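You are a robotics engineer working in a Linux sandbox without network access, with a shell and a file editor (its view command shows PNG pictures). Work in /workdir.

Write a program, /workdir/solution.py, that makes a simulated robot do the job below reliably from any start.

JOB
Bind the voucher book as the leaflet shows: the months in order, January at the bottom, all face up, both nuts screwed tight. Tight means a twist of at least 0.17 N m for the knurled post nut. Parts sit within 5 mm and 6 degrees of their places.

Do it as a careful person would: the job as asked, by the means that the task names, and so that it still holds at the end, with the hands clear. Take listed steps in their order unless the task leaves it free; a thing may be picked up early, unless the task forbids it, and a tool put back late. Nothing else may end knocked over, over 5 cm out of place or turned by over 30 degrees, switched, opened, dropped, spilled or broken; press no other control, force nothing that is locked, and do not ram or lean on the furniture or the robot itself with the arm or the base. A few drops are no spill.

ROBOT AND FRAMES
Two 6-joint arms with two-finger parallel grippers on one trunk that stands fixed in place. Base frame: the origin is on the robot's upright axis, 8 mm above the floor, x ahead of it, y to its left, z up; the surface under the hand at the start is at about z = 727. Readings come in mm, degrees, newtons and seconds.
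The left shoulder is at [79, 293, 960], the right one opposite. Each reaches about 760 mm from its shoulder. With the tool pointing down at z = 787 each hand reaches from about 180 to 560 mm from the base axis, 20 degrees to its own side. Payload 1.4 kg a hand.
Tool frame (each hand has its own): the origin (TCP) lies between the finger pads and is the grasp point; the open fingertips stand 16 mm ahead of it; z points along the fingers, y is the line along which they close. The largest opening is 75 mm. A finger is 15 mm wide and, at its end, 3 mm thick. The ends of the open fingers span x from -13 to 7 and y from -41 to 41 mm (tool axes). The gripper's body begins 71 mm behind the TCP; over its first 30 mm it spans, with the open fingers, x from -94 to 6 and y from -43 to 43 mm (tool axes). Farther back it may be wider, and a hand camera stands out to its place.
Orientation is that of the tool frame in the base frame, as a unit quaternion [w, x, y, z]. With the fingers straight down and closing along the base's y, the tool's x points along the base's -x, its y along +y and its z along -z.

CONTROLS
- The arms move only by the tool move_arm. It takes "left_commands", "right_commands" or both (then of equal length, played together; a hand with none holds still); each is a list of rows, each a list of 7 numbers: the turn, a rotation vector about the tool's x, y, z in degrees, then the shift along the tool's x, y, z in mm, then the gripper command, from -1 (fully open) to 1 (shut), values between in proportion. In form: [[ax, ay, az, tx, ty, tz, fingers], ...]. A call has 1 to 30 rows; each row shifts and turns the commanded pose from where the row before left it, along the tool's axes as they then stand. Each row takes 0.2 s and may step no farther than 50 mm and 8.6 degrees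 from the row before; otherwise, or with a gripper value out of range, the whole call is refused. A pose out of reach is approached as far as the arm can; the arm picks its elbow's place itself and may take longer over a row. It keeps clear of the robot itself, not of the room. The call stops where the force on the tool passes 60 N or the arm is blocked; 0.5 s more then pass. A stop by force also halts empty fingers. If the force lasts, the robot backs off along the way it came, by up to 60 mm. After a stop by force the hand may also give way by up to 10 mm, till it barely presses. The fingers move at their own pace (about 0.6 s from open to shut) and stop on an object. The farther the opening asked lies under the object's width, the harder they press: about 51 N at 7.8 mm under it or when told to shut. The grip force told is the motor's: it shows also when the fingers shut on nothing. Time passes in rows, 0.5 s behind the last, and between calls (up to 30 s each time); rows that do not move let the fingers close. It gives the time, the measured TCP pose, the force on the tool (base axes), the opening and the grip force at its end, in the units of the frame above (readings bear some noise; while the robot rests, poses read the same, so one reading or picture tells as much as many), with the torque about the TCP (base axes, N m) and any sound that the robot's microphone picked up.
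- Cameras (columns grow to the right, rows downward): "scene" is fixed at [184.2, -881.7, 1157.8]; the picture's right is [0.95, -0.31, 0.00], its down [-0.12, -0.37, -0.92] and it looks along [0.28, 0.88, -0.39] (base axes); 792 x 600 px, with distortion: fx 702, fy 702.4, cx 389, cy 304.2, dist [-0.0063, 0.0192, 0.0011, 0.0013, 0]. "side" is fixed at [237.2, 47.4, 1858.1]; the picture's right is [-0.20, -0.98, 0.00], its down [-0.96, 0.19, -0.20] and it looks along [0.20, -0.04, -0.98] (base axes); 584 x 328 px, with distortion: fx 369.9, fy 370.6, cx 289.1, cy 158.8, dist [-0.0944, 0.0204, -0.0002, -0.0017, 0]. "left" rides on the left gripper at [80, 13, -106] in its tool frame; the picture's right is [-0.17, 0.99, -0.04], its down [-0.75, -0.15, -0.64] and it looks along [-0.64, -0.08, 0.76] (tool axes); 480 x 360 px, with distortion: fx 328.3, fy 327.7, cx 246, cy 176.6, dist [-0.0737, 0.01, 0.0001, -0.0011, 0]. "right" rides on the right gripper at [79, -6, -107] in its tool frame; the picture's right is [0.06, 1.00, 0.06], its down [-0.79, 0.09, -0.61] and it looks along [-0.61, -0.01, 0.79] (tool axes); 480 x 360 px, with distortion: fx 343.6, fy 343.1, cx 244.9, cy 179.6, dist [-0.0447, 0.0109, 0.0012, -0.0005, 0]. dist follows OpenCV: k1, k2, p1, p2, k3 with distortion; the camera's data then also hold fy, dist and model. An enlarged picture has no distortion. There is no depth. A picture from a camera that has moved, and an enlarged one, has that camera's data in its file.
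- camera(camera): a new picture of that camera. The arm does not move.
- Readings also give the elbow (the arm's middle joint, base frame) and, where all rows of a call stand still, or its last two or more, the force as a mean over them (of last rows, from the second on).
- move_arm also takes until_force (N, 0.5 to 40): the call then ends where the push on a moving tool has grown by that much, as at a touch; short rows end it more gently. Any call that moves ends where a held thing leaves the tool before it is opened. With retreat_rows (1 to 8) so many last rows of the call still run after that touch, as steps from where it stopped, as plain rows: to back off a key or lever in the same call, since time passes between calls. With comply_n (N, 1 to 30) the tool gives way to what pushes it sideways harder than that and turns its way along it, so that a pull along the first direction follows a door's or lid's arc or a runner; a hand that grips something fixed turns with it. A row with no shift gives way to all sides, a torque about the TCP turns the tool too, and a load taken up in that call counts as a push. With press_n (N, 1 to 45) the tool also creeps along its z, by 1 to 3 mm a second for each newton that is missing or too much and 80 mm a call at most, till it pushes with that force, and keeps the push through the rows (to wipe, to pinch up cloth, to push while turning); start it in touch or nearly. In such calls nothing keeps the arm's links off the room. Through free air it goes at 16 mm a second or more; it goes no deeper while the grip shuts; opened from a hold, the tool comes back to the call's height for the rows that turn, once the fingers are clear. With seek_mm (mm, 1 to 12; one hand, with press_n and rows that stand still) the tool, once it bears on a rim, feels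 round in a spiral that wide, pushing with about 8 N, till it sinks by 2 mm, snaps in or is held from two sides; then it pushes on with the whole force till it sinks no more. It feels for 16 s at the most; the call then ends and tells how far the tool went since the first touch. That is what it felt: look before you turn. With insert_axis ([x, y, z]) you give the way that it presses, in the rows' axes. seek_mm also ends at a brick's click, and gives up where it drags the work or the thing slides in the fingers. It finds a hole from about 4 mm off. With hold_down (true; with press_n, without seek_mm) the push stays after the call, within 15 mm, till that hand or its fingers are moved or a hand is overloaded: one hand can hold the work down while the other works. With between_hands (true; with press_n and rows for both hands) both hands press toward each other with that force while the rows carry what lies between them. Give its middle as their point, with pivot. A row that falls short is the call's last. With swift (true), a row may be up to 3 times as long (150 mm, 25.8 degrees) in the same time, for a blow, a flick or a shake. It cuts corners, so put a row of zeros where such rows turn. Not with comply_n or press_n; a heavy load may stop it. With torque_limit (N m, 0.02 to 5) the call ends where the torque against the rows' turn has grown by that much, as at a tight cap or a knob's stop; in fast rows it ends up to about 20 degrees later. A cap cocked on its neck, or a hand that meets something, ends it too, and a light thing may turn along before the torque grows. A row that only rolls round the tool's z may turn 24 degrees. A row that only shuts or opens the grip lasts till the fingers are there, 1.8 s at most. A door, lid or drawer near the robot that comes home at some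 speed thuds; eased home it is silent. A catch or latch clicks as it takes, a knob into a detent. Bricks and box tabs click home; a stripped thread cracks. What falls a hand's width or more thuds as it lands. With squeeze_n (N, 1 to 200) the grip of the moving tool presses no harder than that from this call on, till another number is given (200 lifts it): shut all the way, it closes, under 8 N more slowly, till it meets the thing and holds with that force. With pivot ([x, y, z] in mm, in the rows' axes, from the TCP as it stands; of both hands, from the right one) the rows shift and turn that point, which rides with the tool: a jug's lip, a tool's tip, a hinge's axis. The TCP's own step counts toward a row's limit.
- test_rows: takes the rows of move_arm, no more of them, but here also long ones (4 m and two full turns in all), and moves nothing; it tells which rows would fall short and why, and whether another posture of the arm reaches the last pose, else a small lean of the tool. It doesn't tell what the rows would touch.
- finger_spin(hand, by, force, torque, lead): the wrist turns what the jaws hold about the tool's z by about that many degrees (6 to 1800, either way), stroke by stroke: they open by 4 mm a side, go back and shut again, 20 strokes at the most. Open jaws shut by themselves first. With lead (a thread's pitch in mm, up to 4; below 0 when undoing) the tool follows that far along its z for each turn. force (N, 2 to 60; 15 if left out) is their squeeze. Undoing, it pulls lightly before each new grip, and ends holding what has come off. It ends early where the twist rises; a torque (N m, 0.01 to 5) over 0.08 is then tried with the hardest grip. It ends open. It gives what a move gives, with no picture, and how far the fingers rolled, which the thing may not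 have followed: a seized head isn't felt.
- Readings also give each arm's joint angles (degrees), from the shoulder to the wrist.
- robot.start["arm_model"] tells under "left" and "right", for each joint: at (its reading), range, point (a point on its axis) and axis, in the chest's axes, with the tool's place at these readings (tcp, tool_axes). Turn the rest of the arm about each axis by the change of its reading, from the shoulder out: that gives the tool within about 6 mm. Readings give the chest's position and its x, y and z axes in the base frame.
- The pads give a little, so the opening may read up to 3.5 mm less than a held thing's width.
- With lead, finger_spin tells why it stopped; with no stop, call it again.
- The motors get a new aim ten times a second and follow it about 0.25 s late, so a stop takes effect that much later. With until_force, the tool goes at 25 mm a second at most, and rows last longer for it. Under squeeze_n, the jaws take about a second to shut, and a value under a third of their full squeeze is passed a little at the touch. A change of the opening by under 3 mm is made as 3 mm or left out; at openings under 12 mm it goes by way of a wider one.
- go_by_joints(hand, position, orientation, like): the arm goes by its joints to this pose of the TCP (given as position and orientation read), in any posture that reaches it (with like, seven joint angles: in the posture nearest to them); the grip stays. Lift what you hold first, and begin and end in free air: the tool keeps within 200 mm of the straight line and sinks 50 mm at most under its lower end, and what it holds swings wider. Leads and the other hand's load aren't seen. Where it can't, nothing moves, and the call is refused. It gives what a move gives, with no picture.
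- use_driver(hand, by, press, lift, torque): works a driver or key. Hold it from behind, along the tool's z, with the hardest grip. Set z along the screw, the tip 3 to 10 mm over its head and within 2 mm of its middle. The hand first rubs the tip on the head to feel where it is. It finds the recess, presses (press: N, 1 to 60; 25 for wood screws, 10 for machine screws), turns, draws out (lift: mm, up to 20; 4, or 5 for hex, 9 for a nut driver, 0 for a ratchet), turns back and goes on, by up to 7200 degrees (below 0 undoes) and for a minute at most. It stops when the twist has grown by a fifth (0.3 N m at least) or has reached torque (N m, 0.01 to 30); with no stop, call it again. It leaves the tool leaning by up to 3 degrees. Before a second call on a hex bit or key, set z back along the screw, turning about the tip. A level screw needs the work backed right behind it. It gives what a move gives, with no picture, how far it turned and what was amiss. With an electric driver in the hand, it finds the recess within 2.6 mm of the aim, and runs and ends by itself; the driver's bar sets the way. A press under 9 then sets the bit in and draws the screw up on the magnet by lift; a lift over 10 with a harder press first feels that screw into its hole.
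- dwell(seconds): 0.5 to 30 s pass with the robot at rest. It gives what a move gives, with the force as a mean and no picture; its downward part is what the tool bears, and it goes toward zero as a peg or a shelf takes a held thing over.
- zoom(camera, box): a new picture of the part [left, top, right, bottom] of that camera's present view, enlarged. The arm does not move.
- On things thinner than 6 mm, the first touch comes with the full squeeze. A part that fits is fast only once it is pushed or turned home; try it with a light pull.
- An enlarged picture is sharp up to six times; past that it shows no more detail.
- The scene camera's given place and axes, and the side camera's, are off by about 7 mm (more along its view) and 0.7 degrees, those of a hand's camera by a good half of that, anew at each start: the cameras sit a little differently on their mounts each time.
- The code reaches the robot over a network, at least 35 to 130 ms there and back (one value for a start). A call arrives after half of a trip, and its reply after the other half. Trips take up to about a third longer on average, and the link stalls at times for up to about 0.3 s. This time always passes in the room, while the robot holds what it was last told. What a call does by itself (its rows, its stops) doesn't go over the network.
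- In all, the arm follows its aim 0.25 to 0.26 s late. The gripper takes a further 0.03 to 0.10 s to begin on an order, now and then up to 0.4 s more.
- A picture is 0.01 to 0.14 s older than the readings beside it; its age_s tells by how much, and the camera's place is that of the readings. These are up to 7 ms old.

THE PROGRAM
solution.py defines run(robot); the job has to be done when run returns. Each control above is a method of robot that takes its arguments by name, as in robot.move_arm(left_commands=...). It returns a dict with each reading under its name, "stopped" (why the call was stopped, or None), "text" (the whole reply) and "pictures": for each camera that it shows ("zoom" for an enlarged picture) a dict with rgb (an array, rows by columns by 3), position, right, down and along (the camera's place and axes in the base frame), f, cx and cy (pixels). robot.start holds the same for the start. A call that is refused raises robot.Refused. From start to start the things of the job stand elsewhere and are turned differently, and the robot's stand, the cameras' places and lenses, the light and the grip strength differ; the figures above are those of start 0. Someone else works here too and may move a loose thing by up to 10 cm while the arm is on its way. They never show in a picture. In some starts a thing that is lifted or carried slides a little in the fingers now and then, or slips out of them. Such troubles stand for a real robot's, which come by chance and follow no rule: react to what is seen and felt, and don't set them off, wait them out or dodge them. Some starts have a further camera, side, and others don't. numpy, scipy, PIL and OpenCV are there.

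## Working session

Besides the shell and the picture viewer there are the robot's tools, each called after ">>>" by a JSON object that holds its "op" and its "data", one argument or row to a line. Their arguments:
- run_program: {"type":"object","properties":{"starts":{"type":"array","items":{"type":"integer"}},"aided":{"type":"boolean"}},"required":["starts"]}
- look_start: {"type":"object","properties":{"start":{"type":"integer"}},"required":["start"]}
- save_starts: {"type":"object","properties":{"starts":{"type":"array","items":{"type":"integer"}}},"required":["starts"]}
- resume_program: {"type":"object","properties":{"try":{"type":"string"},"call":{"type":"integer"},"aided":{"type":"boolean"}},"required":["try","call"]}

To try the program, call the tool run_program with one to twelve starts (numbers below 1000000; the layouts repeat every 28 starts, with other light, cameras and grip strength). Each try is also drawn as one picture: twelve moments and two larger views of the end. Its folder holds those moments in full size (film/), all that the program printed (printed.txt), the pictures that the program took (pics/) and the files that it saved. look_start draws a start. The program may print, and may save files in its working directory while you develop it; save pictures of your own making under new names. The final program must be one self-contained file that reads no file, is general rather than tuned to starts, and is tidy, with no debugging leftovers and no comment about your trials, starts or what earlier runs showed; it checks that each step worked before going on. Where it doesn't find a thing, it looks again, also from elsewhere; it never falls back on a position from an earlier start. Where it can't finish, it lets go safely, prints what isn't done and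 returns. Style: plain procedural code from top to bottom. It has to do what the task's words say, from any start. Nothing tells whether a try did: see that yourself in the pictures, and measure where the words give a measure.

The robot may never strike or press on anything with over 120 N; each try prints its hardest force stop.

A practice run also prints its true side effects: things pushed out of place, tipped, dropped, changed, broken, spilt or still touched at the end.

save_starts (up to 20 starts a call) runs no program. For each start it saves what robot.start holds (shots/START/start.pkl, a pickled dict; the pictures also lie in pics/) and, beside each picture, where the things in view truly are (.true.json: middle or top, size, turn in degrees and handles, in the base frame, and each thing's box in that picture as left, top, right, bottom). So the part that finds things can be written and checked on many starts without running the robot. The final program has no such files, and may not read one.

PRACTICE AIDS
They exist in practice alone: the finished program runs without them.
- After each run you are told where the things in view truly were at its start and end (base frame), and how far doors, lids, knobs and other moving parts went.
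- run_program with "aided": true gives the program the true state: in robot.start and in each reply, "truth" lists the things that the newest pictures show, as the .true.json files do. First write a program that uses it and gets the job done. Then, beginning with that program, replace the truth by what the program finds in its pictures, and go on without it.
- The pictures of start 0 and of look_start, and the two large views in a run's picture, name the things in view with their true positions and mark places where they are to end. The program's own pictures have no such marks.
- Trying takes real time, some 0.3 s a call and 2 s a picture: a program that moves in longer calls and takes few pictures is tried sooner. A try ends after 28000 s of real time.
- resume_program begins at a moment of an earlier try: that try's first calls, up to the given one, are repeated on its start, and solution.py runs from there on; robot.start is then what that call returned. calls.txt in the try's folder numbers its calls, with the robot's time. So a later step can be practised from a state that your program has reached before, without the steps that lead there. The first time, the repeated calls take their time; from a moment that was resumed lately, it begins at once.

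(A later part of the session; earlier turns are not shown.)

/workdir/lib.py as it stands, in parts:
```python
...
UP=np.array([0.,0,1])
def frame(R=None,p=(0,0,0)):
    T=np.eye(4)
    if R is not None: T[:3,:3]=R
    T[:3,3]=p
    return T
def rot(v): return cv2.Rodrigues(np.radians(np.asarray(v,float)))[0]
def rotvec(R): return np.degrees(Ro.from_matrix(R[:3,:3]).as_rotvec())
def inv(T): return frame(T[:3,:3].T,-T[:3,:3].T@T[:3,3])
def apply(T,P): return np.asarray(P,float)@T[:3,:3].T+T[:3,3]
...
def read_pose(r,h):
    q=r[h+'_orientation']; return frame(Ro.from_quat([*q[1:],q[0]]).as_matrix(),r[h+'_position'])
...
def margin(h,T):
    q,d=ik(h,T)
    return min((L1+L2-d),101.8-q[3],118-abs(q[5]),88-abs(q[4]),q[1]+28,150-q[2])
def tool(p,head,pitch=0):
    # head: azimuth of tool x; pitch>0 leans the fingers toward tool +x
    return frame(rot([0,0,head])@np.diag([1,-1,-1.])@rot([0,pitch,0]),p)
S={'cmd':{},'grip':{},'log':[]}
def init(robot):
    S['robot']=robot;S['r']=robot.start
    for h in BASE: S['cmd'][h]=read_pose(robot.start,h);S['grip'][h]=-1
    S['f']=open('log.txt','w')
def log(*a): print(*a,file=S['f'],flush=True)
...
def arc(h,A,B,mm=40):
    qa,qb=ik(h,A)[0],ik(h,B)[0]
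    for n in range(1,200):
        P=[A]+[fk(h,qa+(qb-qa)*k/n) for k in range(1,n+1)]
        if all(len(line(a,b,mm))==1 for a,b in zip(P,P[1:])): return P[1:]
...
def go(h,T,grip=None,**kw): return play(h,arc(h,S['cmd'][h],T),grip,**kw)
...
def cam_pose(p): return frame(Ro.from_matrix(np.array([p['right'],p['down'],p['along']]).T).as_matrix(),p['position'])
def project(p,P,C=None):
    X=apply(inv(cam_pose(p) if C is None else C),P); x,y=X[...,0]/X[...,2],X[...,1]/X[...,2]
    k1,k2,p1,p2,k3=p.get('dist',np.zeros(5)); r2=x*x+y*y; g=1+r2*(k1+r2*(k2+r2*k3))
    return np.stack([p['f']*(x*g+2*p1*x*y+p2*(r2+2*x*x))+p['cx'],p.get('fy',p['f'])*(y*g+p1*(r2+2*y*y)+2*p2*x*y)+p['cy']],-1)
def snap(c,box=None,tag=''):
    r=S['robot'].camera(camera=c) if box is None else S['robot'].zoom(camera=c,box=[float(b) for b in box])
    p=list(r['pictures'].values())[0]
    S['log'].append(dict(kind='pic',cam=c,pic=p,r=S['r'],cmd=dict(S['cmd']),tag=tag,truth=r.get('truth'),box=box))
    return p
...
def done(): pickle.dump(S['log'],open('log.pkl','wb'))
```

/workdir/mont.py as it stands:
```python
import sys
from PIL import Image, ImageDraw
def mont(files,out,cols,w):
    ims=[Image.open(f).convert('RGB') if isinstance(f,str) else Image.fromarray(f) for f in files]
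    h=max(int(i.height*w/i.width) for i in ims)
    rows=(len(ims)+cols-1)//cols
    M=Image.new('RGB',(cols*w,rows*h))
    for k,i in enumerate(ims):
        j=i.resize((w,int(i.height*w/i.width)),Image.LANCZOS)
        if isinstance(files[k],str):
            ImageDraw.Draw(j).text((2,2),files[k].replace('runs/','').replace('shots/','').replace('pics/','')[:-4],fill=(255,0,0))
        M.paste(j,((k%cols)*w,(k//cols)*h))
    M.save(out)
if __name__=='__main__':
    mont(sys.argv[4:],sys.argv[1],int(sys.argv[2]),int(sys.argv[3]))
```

>>> {"op": "run_program", "data": {
  "starts": [12]
}}

```text
start 12: the program ran to its end; ended at 29 s after 35 calls; force stops 0; side effects: none; picture: runs/004_start12/film.png
truly, at the start (base frame, mm): voucher book back middle [511.0, 22.0, 793.0], turned -95.0 degrees; january receipt bundle middle [539.0, -162.0, 731.0], turned -92.0 degrees; february receipt bundle middle [721.0, 389.0, 731.0], turned -75.0 degrees; march receipt bundle middle [415.0, -332.0, 731.0], turned -94.0 degrees; april receipt bundle middle [561.0, 212.0, 731.0], turned -93.0 degrees; may receipt bundle middle [692.0, -352.0, 731.0], turned -92.0 degrees; june receipt bundle middle [357.0, 276.0, 731.0], turned -125.0 degrees; july receipt bundle middle [419.0, -154.0, 731.0], turned -93.0 degrees; august receipt bundle middle [665.0, 219.0, 731.0], turned -102.0 degrees; september receipt bundle middle [471.0, 218.0, 731.0], turned -93.0 degrees; october receipt bundle middle [531.0, -332.0, 731.0], turned -95.0 degrees; november receipt bundle middle [533.0, 410.0, 731.0], turned -88.0 degrees; december receipt bundle middle [630.0, -168.0, 731.0], turned -92.0 degrees; voucher book cover middle [624.0, 30.0, 740.0], turned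 -79.0 degrees; clamp bar middle [686.0, 42.0, 742.0], turned -77.0 degrees; knurled post nut middle [386.0, 90.0, 734.0], turned -103.0 degrees
truly, at the end (base frame, mm): voucher book back middle [511.0, 22.0, 793.0], turned -95.0 degrees; january receipt bundle middle [539.0, -162.0, 731.0], turned -92.0 degrees; february receipt bundle middle [721.0, 389.0, 731.0], turned -75.0 degrees; march receipt bundle middle [415.0, -332.0, 731.0], turned -94.0 degrees; april receipt bundle middle [561.0, 212.0, 731.0], turned -93.0 degrees; may receipt bundle middle [692.0, -352.0, 731.0], turned -92.0 degrees; june receipt bundle middle [357.0, 276.0, 731.0], turned -125.0 degrees; july receipt bundle middle [419.0, -154.0, 731.0], turned -93.0 degrees; august receipt bundle middle [665.0, 219.0, 731.0], turned -102.0 degrees; september receipt bundle middle [471.0, 218.0, 731.0], turned -93.0 degrees; october receipt bundle middle [531.0, -332.0, 731.0], turned -95.0 degrees; november receipt bundle middle [533.0, 410.0, 731.0], turned -88.0 degrees; december receipt bundle middle [630.0, -168.0, 731.0], turned -92.0 degrees; voucher book cover middle [624.0, 30.0, 740.0], turned -79.0 degrees; clamp bar middle [686.0, 42.0, 742.0], turned -77.0 degrees; knurled post nut middle [386.0, 90.0, 734.0], turned -103.0 degrees
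```

```bash
cd /workdir; cat runs/004*/log.txt; cat > t3.py <<'E'
from lib import *
from mont import mont
import glob
L=pickle.load(open(glob.glob('runs/004*/log.pkl')[0],'rb'))
ims=[]
for e in L:
    if e['kind']=='pic' and e['tag']=='body':
        im=(255*(e['pic']['rgb']/255.)**.6).astype(np.uint8); T=read_pose(e['r'],'right')
        for P in ([0,0,0],[0,0,16],[-94,43,-71],[6,43,-71],[-94,-43,-71],[6,-43,-71],[85,-12,-104]):
            cv2.circle(im,tuple(project(e['pic'],apply(T,P)).round().astype(int).tolist()),3,(255,0,0),-1)
        ims.append(im)
mont(ims,'v/a.jpg',3,640)
E
python3 t3.py
```

```text
42.84184374828265
right 2.8 [ 399.4 -429.7  791.9] err [-0.6  0.3  1.9] dq [ 0.    0.46  0.29  0.03 -0.09  0.4 ] F [-0.5, 0.4, 1.6] [0.02, 0.06, -0.03] 75.0 0.1 None {}
right 3.6 [ 399.2 -429.8  791.9] err [-0.8  0.2  1.9] dq [-0.02  0.49  0.34  0.01 -0.09  0.38] F [-1.1, 0.9, 0.9] [0.03, 0.01, -0.03] 75.0 0.1 None {}
42.84184374828265
right 5.0 [ 399.4 -429.2  791.1] err [-0.6  0.8  1.1] dq [ 0.11  0.4   0.4  -0.13 -0.09  0.14] F [-0.5, -0.8, 0.5] [0.0, 0.02, -0.02] 0.0 36.2 None {}
right 5.8 [ 399.4 -429.2  791.1] err [-0.6  0.8  1.1] dq [ 0.11  0.4   0.4  -0.13 -0.09  0.14] F [-0.5, -0.4, 0.5] [-0.02, 0.02, 0.0] 0.0 35.6 None {}
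33.980266792938195
right 9.2 [ 398.9 -430.1  788.3] err [-1.1 -0.1 -1.7] dq [-0.08 -0.51 -0.38  0.45  0.04  0.28] F [1.4, -1.3, -0.5] [0.02, 0.0, -0.01] 74.8 0.0 None {}
right 10.0 [ 398.8 -430.1  788.2] err [-1.2 -0.1 -1.8] dq [-0.08 -0.51 -0.35  0.42  0.04  0.28] F [1.7, -0.3, -1.7] [-0.01, 0.02, -0.01] 74.8 0.1 None {}
33.980266792938195
right 11.4 [ 399.7 -430.4  789.2] err [-0.3 -0.4 -0.8] dq [-0.07 -0.36 -0.38  0.34 -0.02  0.3 ] F [-1.4, 0.2, -1.0] [0.01, -0.01, -0.03] 0.0 40.4 None {}
right 12.2 [ 399.7 -430.4  789.2] err [-0.3 -0.4 -0.8] dq [-0.07 -0.36 -0.38  0.34 -0.02  0.3 ] F [-1.6, 0.4, 0.1] [0.02, -0.01, 0.06] 0.0 40.4 None {}
46.984598893775974
right 17.3 [ 400.4 -430.2  790.3] err [ 0.4 -0.2  0.3] dq [ 0.01 -0.07 -0.2   0.13  0.   -0.21] F [0.2, 0.5, -0.5] [-0.01, -0.02, -0.01] 75.0 0.0 None {}
right 18.1 [ 400.6 -430.   790.5] err [0.6 0.  0.5] dq [ 0.05 -0.06 -0.24  0.18  0.   -0.17] F [-2.0, 1.3, 0.1] [-0.01, -0.03, 0.03] 75.0 0.1 None {}
-23.375823684590785
40.4875079576571
right 23.5 [ 400.4 -429.2  789.1] err [ 0.4  0.8 -0.9] dq [-0.   -0.05 -0.1  -0.13  0.34  0.46] F [-2.9, 0.2, 1.5] [-0.01, -0.05, -0.05] 75.0 0.0 None {}
right 24.3 [ 400.7 -429.4  789.5] err [ 0.7  0.6 -0.5] dq [-0.04 -0.15 -0.4   0.22  0.37  0.46] F [-0.1, 0.0, 0.0] [0.06, -0.03, -0.03] 75.0 0.0 None {}
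26.39548621605843
right 28.1 [ 398.7 -429.9  828.5] err [-1.3  0.1 -1.5] dq [ 0.15 -0.04 -0.07  0.55 -0.57 -0.26] F [1.5, -1.6, -0.9] [-0.03, 0.01, -0.06] 75.0 0.1 None {}
right 28.9 [ 398.6 -429.9  828.5] err [-1.4  0.1 -1.5] dq [ 0.14 -0.03 -0.05  0.55 -0.56 -0.27] F [1.8, -0.8, -0.7] [-0.03, 0.0, -0.02] 75.0 0.0 None {}
```

View /workdir/v/a.jpg

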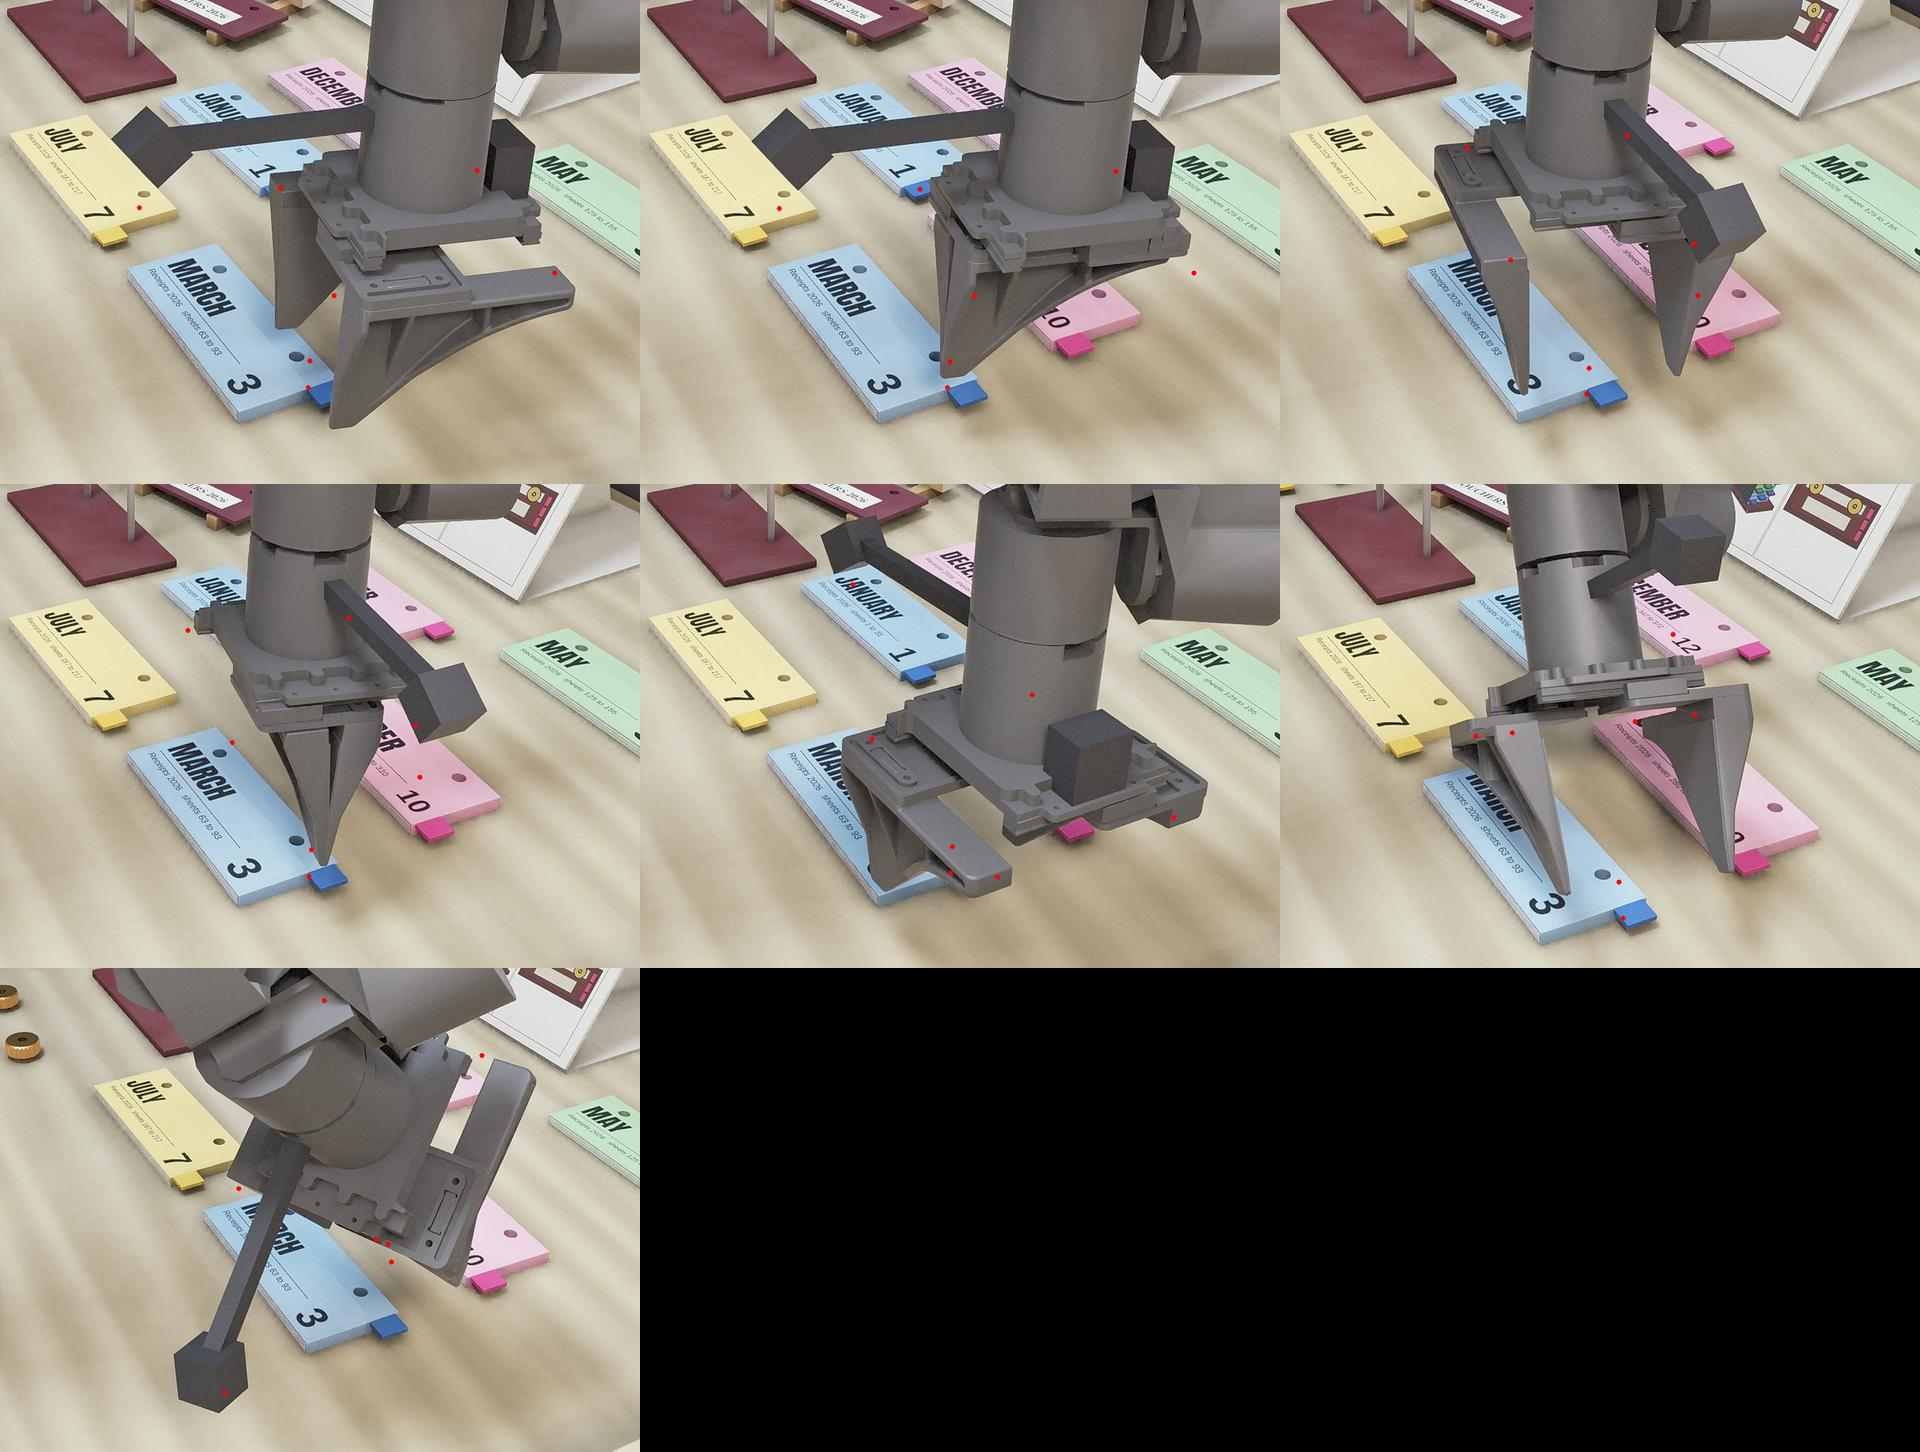

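```bash
cd /workdir; cat > solution.py <<'E'
import sys; sys.path.insert(0,'/workdir')
from lib import *
def run(robot):
    init(robot)
    T={t['name'].split()[0][:3] if 'bundle' in t['name'] else t['name'].split()[-1]:t for t in robot.start['truth']}
    z0=T['back']['foot_top_z'][0]
    go('right',tool([300,-450,z0+230],60,20))
    rng=np.random.default_rng(0)
    def at(n,dx,dy,z,flip=0,pitch=30):
        t=T[n]; yaw=(t['yaw']%180)-180
        return tool(np.array([*t['centre'][:2],z0+z])+rot([0,0,yaw])@[dx,dy,0],yaw+180*flip,pitch)
    h='left'
    go(h,tool([380,200,z0+230],-90,20))
    for n,dx,dy,z in (('back',-15,0,150),('back',-15,-40,150),('back',-15,0,150),('back',-15,25,150),('back',-15,0,150),('back',-55,0,150),('back',-15,0,150),('back',25,0,150),('back',-15,0,150),('back',-15,0,190),('back',-15,0,150),('nut',0,0,150),('nut',0,0,50),('sep',0,0,150),('sep',0,0,50),('apr',0,0,50),('jun',0,0,50),('jun',0,0,150)):
        P=at(n,dx,dy,z);log(n,margin(h,P))
        if margin(h,P)<2: continue
        go(h,P); snap(h,tag=n)
    k=0
    while k<60:
        n=rng.choice(['back','sep','apr','jun','nov','aug'])
        P=tool([*(T[n]['centre'][:2]+rng.normal(0,30,2)),z0+rng.uniform(170,240)],rng.choice([-90,-90,90])+rng.uniform(-60,60),rng.uniform(0,35))
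        if margin(h,P)<2 or P[1,3]>480 or P[0,3]>620: continue
        if min(X[2,3] for X in arc(h,S['cmd'][h],P))<z0+160 or max(X[0,3] for X in arc(h,S['cmd'][h],P))>640: continue
        go(h,P); snap(h,tag='cal');k+=1
    go(h,at('back',-15,0,200));go(h,at('back',-15,0,150))
    for v in range(2):
        for u in range(2): snap(h,[120+u*120,v*120,280+u*120,120+v*120],'tile')
    done()
E
```

```text
(no output)
```

>>> {"op": "run_program", "data": {
  "starts": [0],
  "aided": true
}}

```text
start 0: the program ran to its end; ended at 239 s after 145 calls; force stops 0; side effects: none; picture: runs/005_start0/film.png
truly, at the start (base frame, mm): voucher book back middle [532.0, 39.0, 789.0], turned -81.0 degrees; january receipt bundle middle [549.0, -152.0, 731.0], turned -89.0 degrees; february receipt bundle middle [784.0, 309.0, 731.0], turned -117.0 degrees; march receipt bundle middle [374.0, -357.0, 731.0], turned -118.0 degrees; april receipt bundle middle [525.0, 247.0, 731.0], turned -89.0 degrees; may receipt bundle middle [635.0, -344.0, 731.0], turned -99.0 degrees; june receipt bundle middle [460.0, 419.0, 731.0], turned -87.0 degrees; july receipt bundle middle [333.0, -126.0, 731.0], turned -65.0 degrees; august receipt bundle middle [661.0, 198.0, 731.0], turned -92.0 degrees; september receipt bundle middle [392.0, 225.0, 731.0], turned -82.0 degrees; october receipt bundle middle [515.0, -381.0, 731.0], turned -122.0 degrees; november receipt bundle middle [652.0, 400.0, 731.0], turned -86.0 degrees; december receipt bundle middle [656.0, -147.0, 731.0], turned -88.0 degrees; voucher book cover middle [644.0, 3.0, 741.0], turned 98.0 degrees; clamp bar middle [711.0, 19.0, 743.0], turned -85.0 degrees; knurled post nut middle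 [400.0, 37.0, 734.0], turned -120.0 degrees
truly, at the end (base frame, mm): voucher book back middle [411.0, -27.0, 738.0], turned -79.0 degrees; january receipt bundle middle [549.0, -152.0, 731.0], turned -89.0 degrees; february receipt bundle middle [784.0, 309.0, 731.0], turned -117.0 degrees; march receipt bundle middle [374.0, -357.0, 731.0], turned -118.0 degrees; april receipt bundle middle [525.0, 247.0, 731.0], turned -89.0 degrees; may receipt bundle middle [635.0, -344.0, 731.0], turned -99.0 degrees; june receipt bundle middle [460.0, 419.0, 731.0], turned -87.0 degrees; july receipt bundle middle [333.0, -126.0, 731.0], turned -65.0 degrees; august receipt bundle middle [661.0, 198.0, 731.0], turned -92.0 degrees; september receipt bundle middle [392.0, 225.0, 731.0], turned -82.0 degrees; october receipt bundle middle [515.0, -381.0, 731.0], turned -122.0 degrees; november receipt bundle middle [652.0, 400.0, 731.0], turned -86.0 degrees; december receipt bundle middle [656.0, -147.0, 731.0], turned -88.0 degrees; voucher book cover middle [644.0, 3.0, 741.0], turned 98.0 degrees; clamp bar middle [711.0, 19.0, 743.0], turned -85.0 degrees; knurled post nut middle [400.0, 37.0, 734.0], turned -120.0 degrees
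```

```bash
cd /workdir; head -12 runs/005*/log.txt | cut -c1-150; cat > t3.py <<'E'
from lib import *
from mont import mont
import glob
L=[e for e in pickle.load(open(glob.glob('runs/005*/log.pkl')[0],'rb')) if e['kind']=='pic']
print([e['tag'] for e in L])
mont([L[i]['pic']['rgb'] for i in (0,1,4,6,11,12,13,14,-4,-3,-2,-1)],'v/a.jpg',4,480)
E
python3 t3.py
```

```text
right 3.9 [ 299.3 -451.3  954.5] err [-0.7 -1.3 -2.5] dq [-0.04 -0.27  0.11 -0.36 -0.43 -0.33] F [0.9, -0.9, -0.5] [-0.03, -0.02, 0.03] 74.9 0.0 None 
left 7.1 [378.5 201.6 955.9] err [-1.5  1.6 -1.1] dq [0.16 0.11 0.28 0.08 0.29 0.28] F [2.8, -0.5, 0.3] [0.04, 0.08, -0.05] 74.9 0.1 None {}
back 0.060459891980116254
back -2.3450141951025074
back 0.060459891980116254
back 1.3929824116139145
back 0.060459891980116254
back 5.131403586021619
left 8.8 [521.1  93.7 876.5] err [-2.3   0.38 -0.5 ] dq [-0.08  0.42  0.69 -0.17  0.31  0.16] F [-4.5, 0.7, -0.7] [0.06, -0.03, 0.0] 74.9 0.1 None {}
back 0.060459891980116254
back -4.576237788093735
back 0.060459891980116254
['back', 'nut', 'nut', 'sep', 'sep', 'apr', 'jun', 'jun', 'cal', 'cal', 'cal', 'cal', 'cal', 'cal', 'cal', 'cal', 'cal', 'cal', 'cal', 'cal', 'cal', 'cal', 'cal', 'cal', 'cal', 'cal', 'cal', 'cal', 'cal', 'cal', 'cal', 'cal', 'cal', 'cal', 'cal', 'cal', 'cal', 'cal', 'cal', 'cal', 'cal', 'cal', 'cal', 'cal', 'cal', 'cal', 'cal', 'cal', 'cal', 'cal', 'cal', 'cal', 'cal', 'cal', 'cal', 'cal', 'cal', 'cal', 'cal', 'cal', 'cal', 'cal', 'cal', 'cal', 'cal', 'cal', 'cal', 'cal', 'tile', 'tile', 'tile', 'tile']
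```

View /workdir/v/a.jpg

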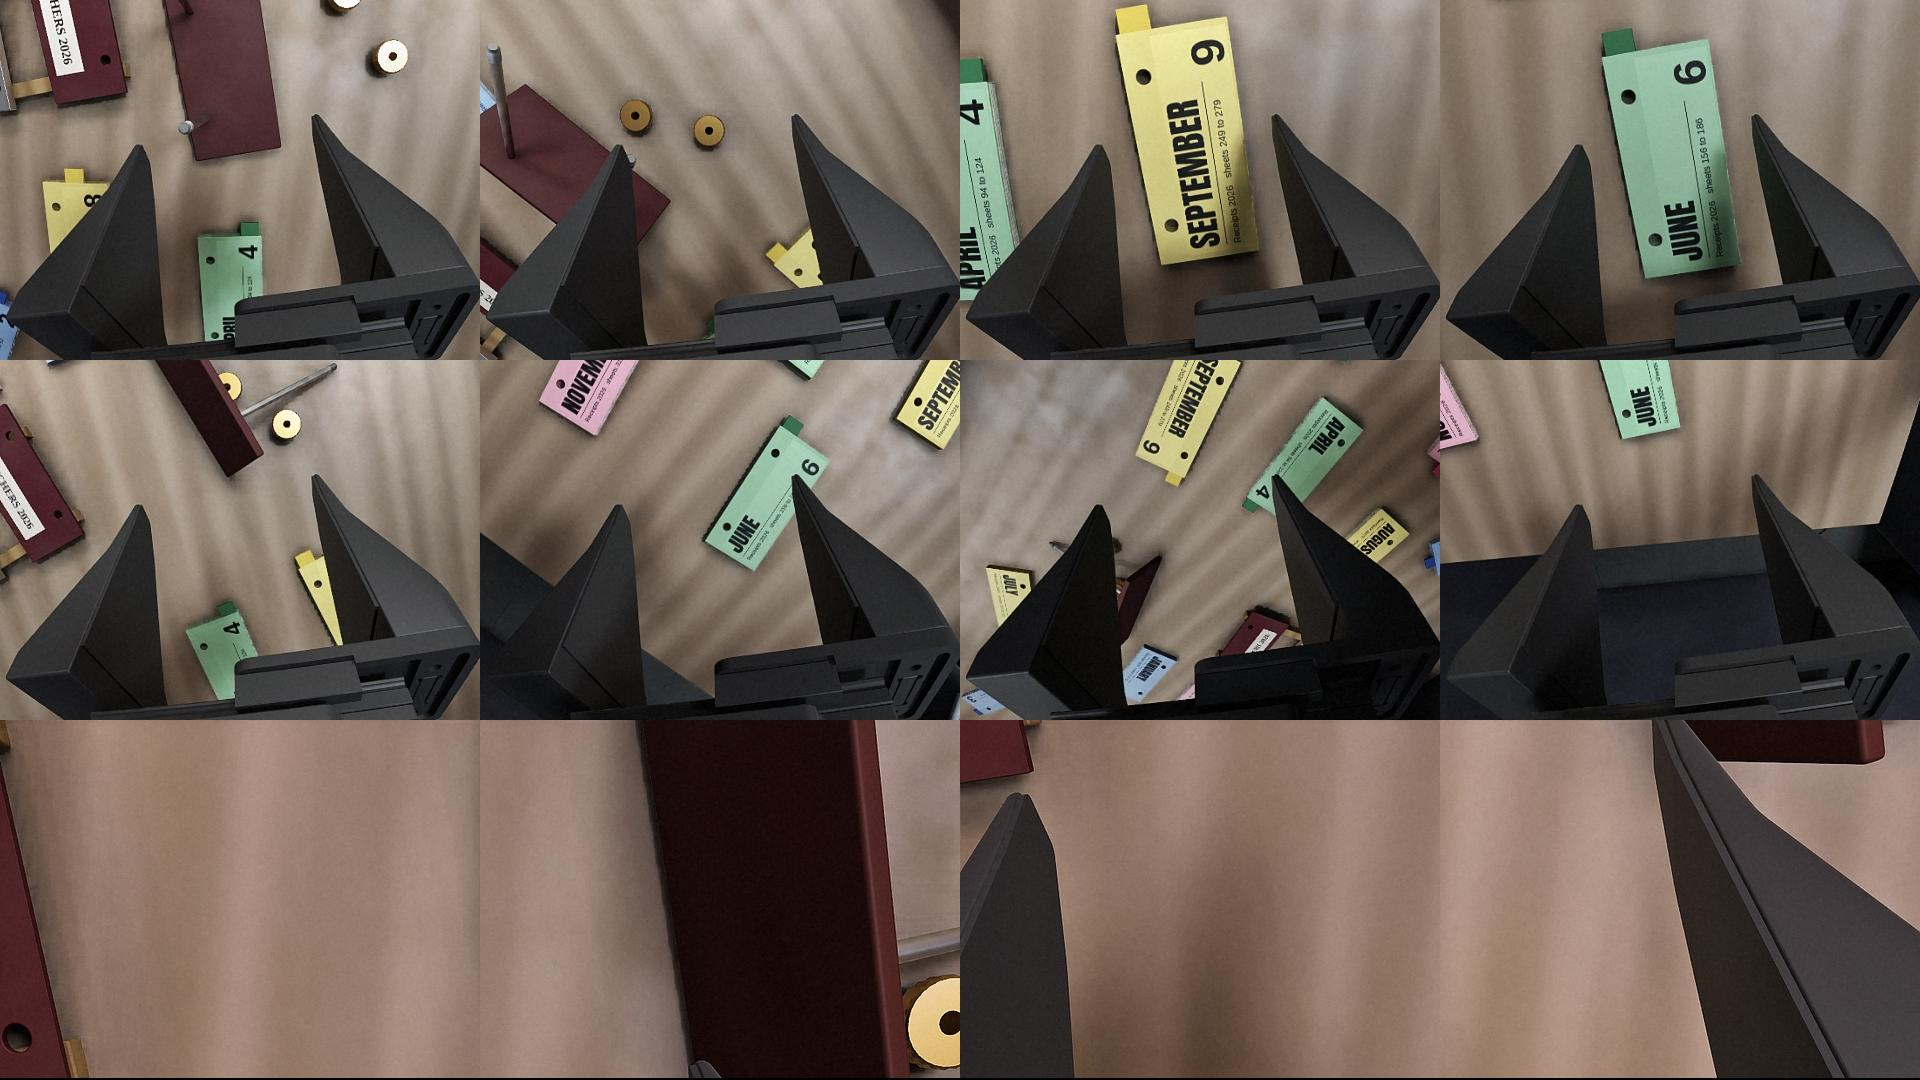

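```bash
cd /workdir; cat > t4.py <<'E'
from lib import *
from mont import mont
import glob,time
L=[e['pic'] for e in pickle.load(open(glob.glob('runs/005*/log.pkl')[0],'rb')) if e['kind']=='pic']
P=[L[i] for i in (0,1,4,11)]+[pickle.load(open(f'shots/{s}/start.pkl','rb'))['pictures'][h] for s,h in ((2,'left'),(3,'left'),(3,'right'),(5,'right'),(1,'right'),(4,'left'),(8,'left'),(12,'right'))]
out=[]
for p in P:
    im=p['rgb']; t=time.time()
    g=cv2.GaussianBlur(np.log(im.astype(np.float32)+25),(0,0),0.8)
    m=np.sqrt((cv2.Sobel(g,-1,1,0)**2+cv2.Sobel(g,-1,0,1)**2).sum(2))/8
    o=im.copy()
    for th,col in zip((.015,.022,.033,.05,.075,.11),((255,0,0),(255,128,0),(255,255,0),(0,255,0),(0,255,255),(0,0,255))):
        cs,hi=cv2.findContours((m<th).astype(np.uint8),cv2.RETR_CCOMP,cv2.CHAIN_APPROX_SIMPLE)
        for c,k in zip(cs,hi[0]):
            if k[3]>=0: continue
            a=cv2.contourArea(c)
            if a<150 or a>40000: continue
            hu=cv2.convexHull(c)
            if a>.7*cv2.contourArea(hu): cv2.polylines(o,[hu],True,col,1)
    out.append(o)
mont(out,'v/a.jpg',4,480)
# rectified faces
o=[]
for i,c in ((6,[(207,277),(162,55),(267,39),(300,268)]),(4,[(201,265),(156,33),(267,17),(299,253)])):
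    H=cv2.getPerspectiveTransform(np.float32(c),np.float32([(20,20),(650,20),(650,300),(20,300)]))
    o.append(cv2.warpPerspective(L[i]['rgb'],H,(740,320),flags=cv2.INTER_CUBIC))
im=cv2.imread('runs/002_start0/pics/008_zoom.png')[...,::-1]
H=cv2.getPerspectiveTransform(np.float32([(583.5,86),(506,482.5),(195,446),(322,60)]),np.float32([(20,20),(650,20),(650,300),(20,300)]))
o.append(cv2.warpPerspective(im,H,(740,320),flags=cv2.INTER_CUBIC))
mont(o,'v/b.png',2,740)
E
python3 t4.py
```

```text
(no output)
```

View /workdir/v/a.jpg

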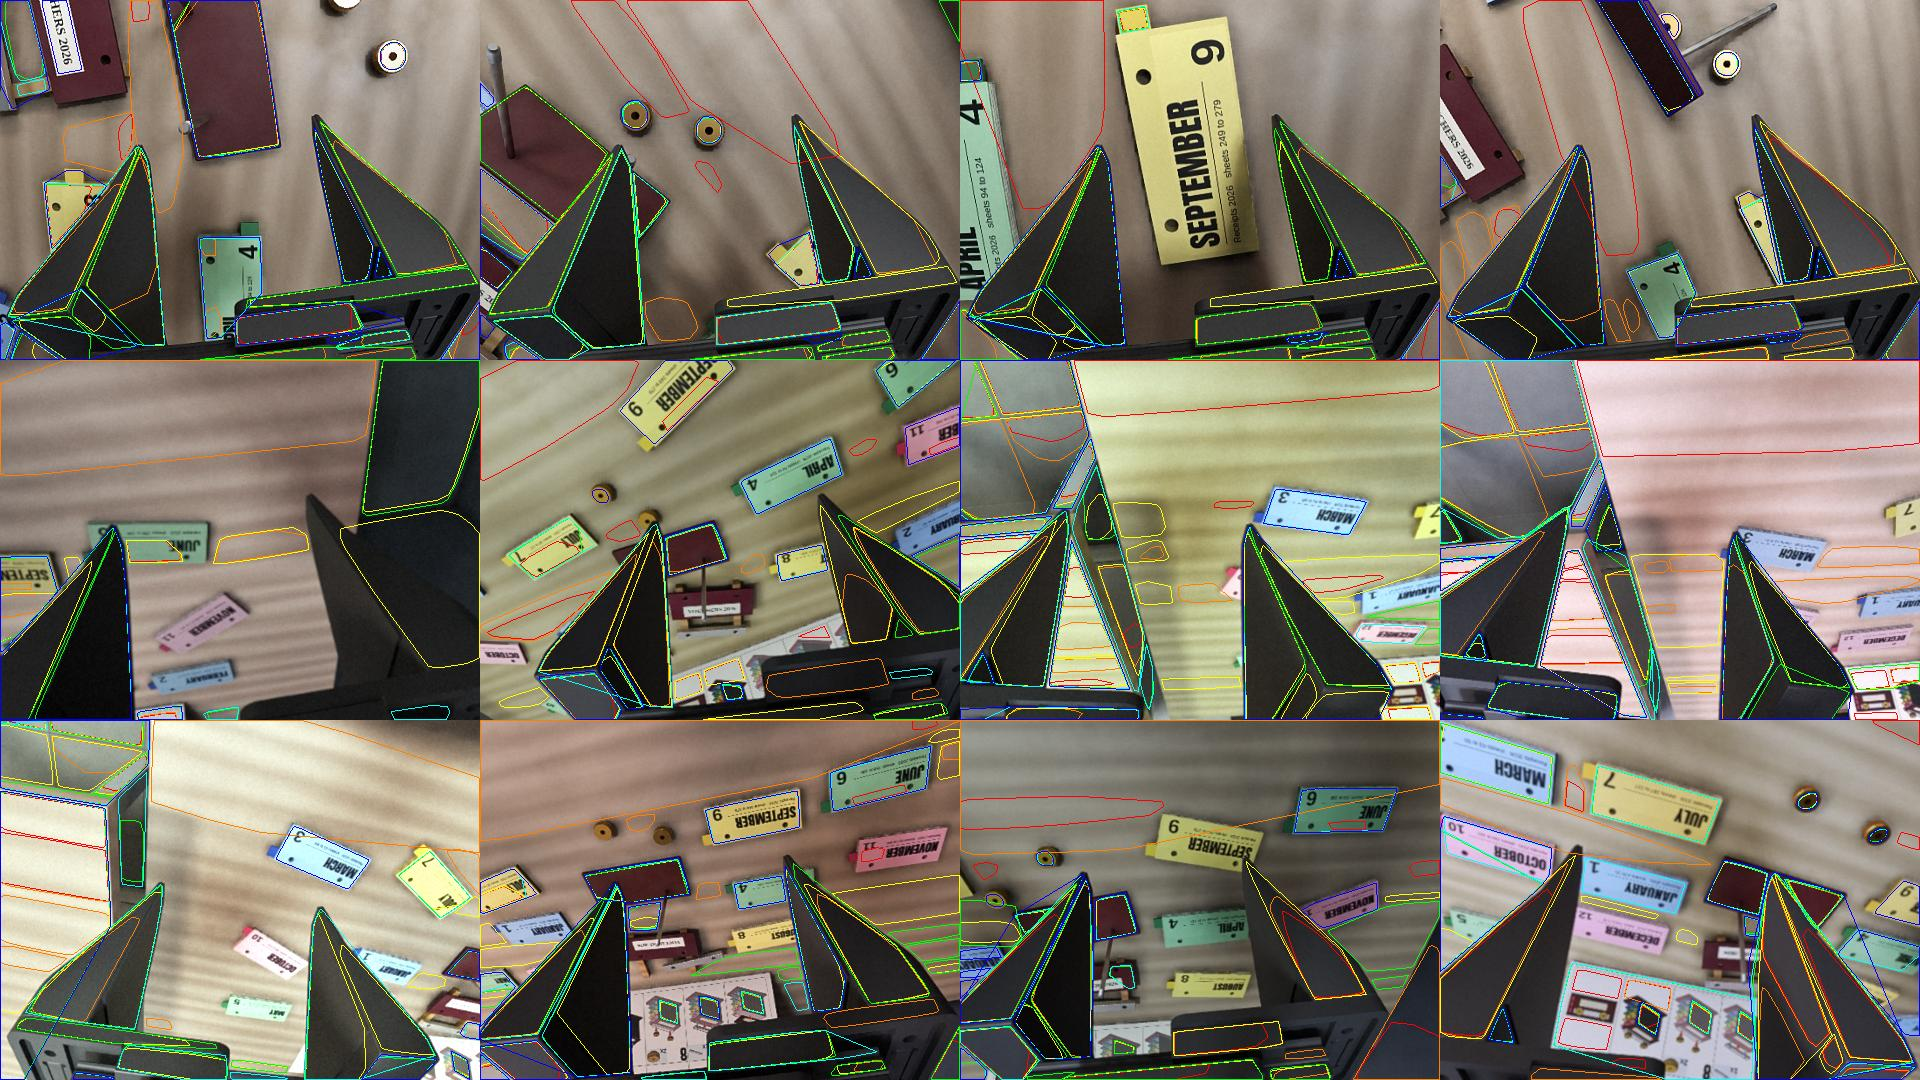

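View /workdir/v/b.png

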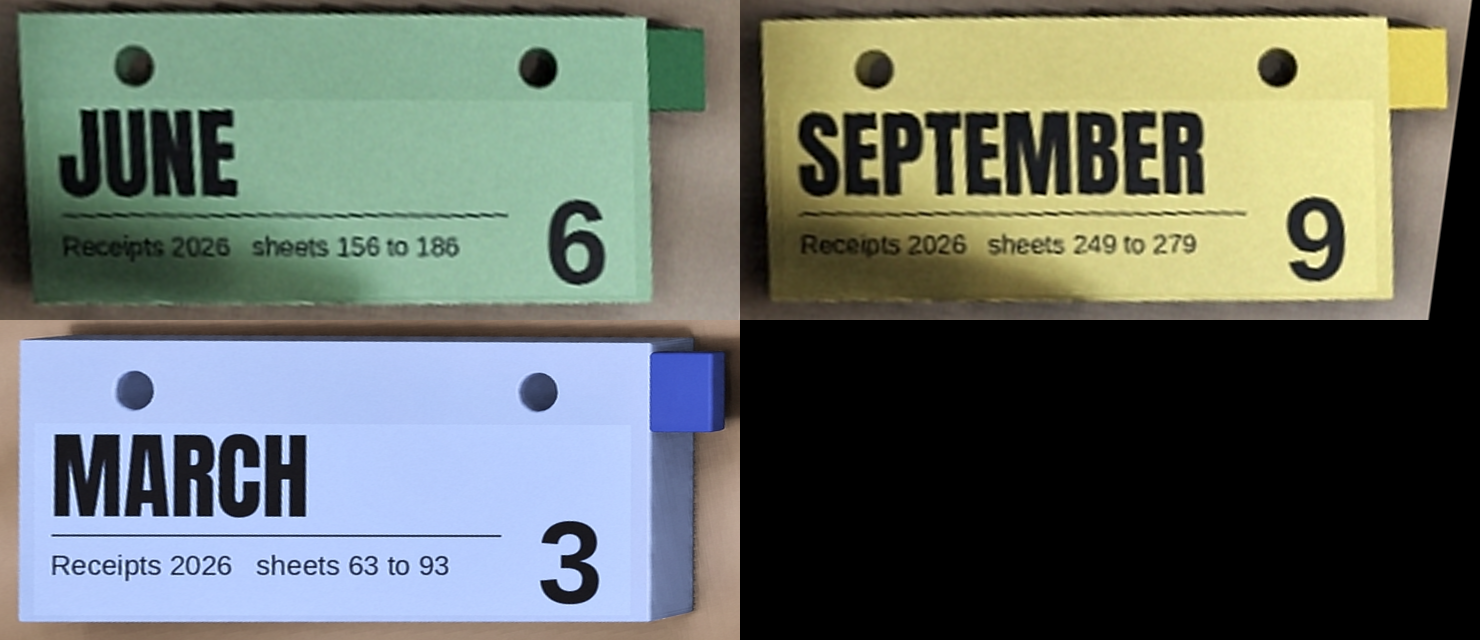

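```bash
cd /workdir; cat > vis.py <<'E'
from lib import *
SHAPES={'bundle':dict(size=(125,56,8),holes=[(-40,18),(40,18)],bore=3.8),
 'cover':dict(size=(132,58,4),holes=[(-40,18),(40,18)],bore=3.8),
 'bar':dict(size=(116,16,8),holes=[(-40,0),(40,0)],bore=3.8),
 'back':dict(size=(155,72,6),holes=[],bore=0),
 'nut':dict(size=(25,25,9),holes=[(0,0)],bore=3.4)}
def outline(kind,step=3.0):
    sh=SHAPES[kind]; a,b=sh['size'][0]/2,sh['size'][1]/2; rows=[]
    rings=[(c,sh['bore'],-1) for c in sh['holes']]
    if kind=='nut': rings.append(((0,0),a,1))
    else:
        for g,(nx,ny) in enumerate(((1,0),(-1,0),(0,1),(0,-1))):
            half=(b if nx else a)-2.5
            rows+=[(nx*a+ny*t,ny*b+nx*t,nx,ny,g) for t in np.linspace(-half,half,int(2*half/step)+2)]
    for g,(c,r,s) in enumerate(rings):
        rows+=[(c[0]+r*math.cos(t),c[1]+r*math.sin(t),s*math.cos(t),s*math.sin(t),4+g) for t in np.linspace(0,2*np.pi,max(16,int(9*r/step)),endpoint=False)]
    rows=np.array(rows); z=np.zeros((len(rows),1))
    return np.hstack([rows[:,:2],z]),np.hstack([rows[:,2:4],z]),rows[:,4].astype(int)
def pixels(p,X):
    z=np.maximum(X[...,2],1.0); x,y=X[...,0]/z,X[...,1]/z
    k1,k2,p1,p2,k3=p.get('dist',np.zeros(5)); r2=np.minimum(x*x+y*y,2.0); g=1+r2*(k1+r2*(k2+r2*k3))
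    return np.stack([p['f']*(x*g+2*p1*x*y+p2*(r2+2*x*x))+p['cx'],p.get('fy',p['f'])*(y*g+p1*(r2+2*y*y)+2*p2*x*y)+p['cy']],-1)
def sample(im,uv):
    uv=np.clip(uv,-9,9999).astype(np.float32)
    flat=uv.reshape(len(uv),-1,2)
    return cv2.remap(im,flat,None,cv2.INTER_LINEAR,borderMode=cv2.BORDER_REPLICATE).reshape(uv.shape[:-1]+im.shape[2:])
def prepare(p,mount,opening,pad=9):
    p['tone']=np.log(p['rgb'].astype(np.float32)+25)
    m=np.zeros(p['rgb'].shape[:2],np.uint8)
    solids=[[(x,y,z) for x in(8,-94) for y in(-60,60) for z in(-60,-85)]]
    for s in(-1,1):
        solids.append([(x,s*(opening/2+y),z) for x,y,z in((7,0,16),(7,3,16),(-1,0,16),(-1,3,16),(7,0,-62),(7,20,-62),(-55,0,-62),(-94,22,-62))])
    for v in solids: cv2.fillConvexPoly(m,cv2.convexHull(pixels(p,apply(inv(mount),v)).round().astype(np.int32)),1)
    m=cv2.dilate(m,np.ones((pad,pad),np.uint8)); m[:2]=m[-2:]=1;m[:,:2]=m[:,-2:]=1
    p['free']=(1-m).astype(np.float32)
def search(p,C,kind,scale,centre,reach,yaws,res=2.0):
    size=np.array(SHAPES[kind]['size'])*scale
    k=int(math.hypot(*size[:2])/2/res)+2; n=k+int(reach/res)
    ax=np.arange(-2*n,2*n+1)*res/2
    G=np.stack(np.broadcast_arrays(ax[None,:],ax[:,None],0.),-1)+centre
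    uv=pixels(p,apply(inv(C),G))
    top=cv2.GaussianBlur(sample(p['tone'],uv),(0,0),0.8); ok=cv2.erode(sample(p['free'],uv),np.ones((5,5)))
    gx,gy=cv2.Sobel(top,-1,1,0)/8,cv2.Sobel(top,-1,0,1)/8
    F=np.stack([(gx*gx-gy*gy).sum(2),(2*gx*gy).sum(2)],-1)*(ok/((gx*gx+gy*gy).sum(2)+0.04**2))[...,None]
    F=np.ascontiguousarray(cv2.GaussianBlur(F,(0,0),0.8)[::2,::2])
    P,N,g=outline(kind,res/2); wt=np.array([.15,.15,.25,.25,.1,.1])[g]/np.bincount(g)[g]; wt/=wt.sum()
    best=[]
    for yaw in yaws:
        R=rot([0,0,yaw]); ij=(P@R.T*scale/res+k).round().astype(int); n2=N@R.T
        t=np.zeros((2*k+1,2*k+1,2),np.float32)
        np.add.at(t,(ij[:,1],ij[:,0]),np.stack([n2[:,0]**2-n2[:,1]**2,2*n2[:,0]*n2[:,1]],-1)*wt[:,None])
        best.append(cv2.matchTemplate(F,t,cv2.TM_CCORR))
    best=np.array(best); sc=best.max(0); out=[]
    for _ in range(12):
        i,j=np.unravel_index(sc.argmax(),sc.shape)
        if sc[i,j]<0.3: break
        out.append((float(sc[i,j]),frame(rot([0,0,yaws[best[:,i,j].argmax()]]),centre+np.array([j+k-n,i+k-n,0])*res)))
        cv2.circle(sc,(int(j),int(i)),int(max(size[1]*.8,20)/res),0,-1)
    return out
def fit(p,C,kind,scale,T,slack=(3,3,20,30,30,8),spans=(4,3,2,1.5,1,1)):
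    P,N,g=outline(kind); P=P*scale; D=np.cross(UP,N); T0=T; th=SHAPES[kind]['size'][2]*scale
    for span in spans:
        A=inv(C)@T; X=apply(A,P); uv=pixels(p,X)
        t=pixels(p,apply(A,P+D*.1))-uv; t/=np.linalg.norm(t,axis=1)[:,None]+1e-9; n=np.stack([t[:,1],-t[:,0]],-1)
        px=p['f']/max(A[2,3],30); sig=max(span*px*.6,span*.6)
        o=np.linspace(-2.5,2.5,41)*max(sig,1.2)
        tap=np.where(g<4,px,.3*px)[:,None,None,None]*np.array([-1,-.5,0,.5,1])[None,None,:,None]*t[:,None,None,:]
        prof=sample(p['tone'],uv[:,None,None,:]+o[None,:,None,None]*n[:,None,None,:]+tap).mean(2)
        prof=cv2.GaussianBlur(prof,(21,1),0.6/(o[1]-o[0]))
        gr=np.linalg.norm(np.gradient(prof,o,axis=1),axis=2)
        mid=gr[:,1:-1]; peak=(mid>=gr[:,:-2])&(mid>gr[:,2:])
        k=(peak*mid/(mid+.15)*np.exp(-.5*(o[1:-1]/(sig*1.5))**2)).argmax(1)+1; i=np.arange(len(P))
        a,b,c=gr[i,k-1],gr[i,k],gr[i,k+1]
        d=o[k]+(o[1]-o[0])*np.clip((c-a)/(2*(2*b-a-c)+1e-9),-1,1)
        seen=sample(p['free'],uv)>.99
        wall=((pixels(p,apply(A,P-UP*th))-uv)*n).sum(1)*(((inv(A)[:3,3]-P)*N).sum(1)>0)
        thin=np.abs(wall)<2.5; d=d-wall*thin*.4
        base=seen*peak[i,k-1]*b*b/(b*b+.04**2); wt=base/(1+(wall*thin)**2+.5*~thin)
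        J=np.stack([((pixels(p,apply(A,P+.01*v))-uv)*n).sum(1)*100 for v in [np.cross(e,P)*np.pi/180 for e in np.eye(3)]+list(np.eye(3))],1)
        off=inv(T)@T0; prior=np.r_[rotvec(off),off[:3,3]]; L=1/np.array(slack,float)**2; x=np.zeros(6)
        for _ in range(4):
            r=d-J@x; ww=wt/(1+(r/(sig*.7))**2)**2
            H=J.T@(J*ww[:,None])+np.diag(L); x=np.linalg.solve(H,J.T@(ww*d)+L*prior)
        T=T@frame(rot(x[:3]),x[3:])
    r=d-J@x; good=base*(np.abs(r)<max(.8,.5*px))
    cnt=np.bincount(g,seen,6)
    return dict(T=T,seen=seen.mean(),score=good.sum()/max(seen.sum(),1),groups=np.bincount(g,good,6)/np.maximum(cnt,1),sd=np.sqrt(np.diag(np.linalg.inv(H))),pts=uv+n*d[:,None],good=good,res=r/px*np.sign(((pixels(p,apply(A,P+N*.1))-uv)*n).sum(1)),g=g,N=N,wall=wall)
def draw(im,p,C,kind,scale,T,col=(255,0,0),k=1):
    P,N,g=outline(kind)
    for u in pixels(p,apply(inv(C)@T,P*scale)): cv2.circle(im,tuple((((u+.5)*k-.5)*16).round().astype(int).tolist()),12,col,-1,cv2.LINE_AA,4)
E
cat > t5.py <<'E'
from vis import *
from mont import mont
import glob,time
L=[e for e in pickle.load(open(glob.glob('runs/005*/log.pkl')[0],'rb')) if e['kind']=='pic'][:-4]
out=[];obs=[]
t0=time.time()
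for i,e in enumerate(L):
    p=e['pic'];C=cam_pose(p);M=inv(read_pose(e['r'],'left'))@C
    prepare(p,M,75,15); im=(p['rgb']*(.6+.4*p['free'][...,None])+(1-p['free'][...,None])*[0,0,50]).astype(np.uint8)
    c=C[:3,3]+C[:3,2]*(735-C[2,3])/C[2,2]*.6;c[2]=735
    for sc,T in search(p,C,'bundle',1,c,240,np.arange(0,360,4)):
        f=fit(p,C,'bundle',1,T,(6,6,20,30,30,20))
        ok=f['score']>.6 and f['seen']>.85
        draw(im,p,C,'bundle',1,f['T'],(0,255,0) if ok else (255,255,0) if f['score']>.6 else (255,0,0))
        cv2.putText(im,'%.2f %.2f'%(sc,f['score']),tuple(pixels(p,apply(inv(C),T[:3,3])).astype(int).tolist()),0,.45,(255,255,255))
        if ok: obs.append((i,C,M,f,e['cmd']['left'],e['r']))
    out.append(im)
print(time.time()-t0,len(obs));pickle.dump(obs,open('obs5.pkl','wb'))
mont(out[:12],'v/a.jpg',4,480)
E
python3 t5.py
```

```text
67.01020836830139 58
```

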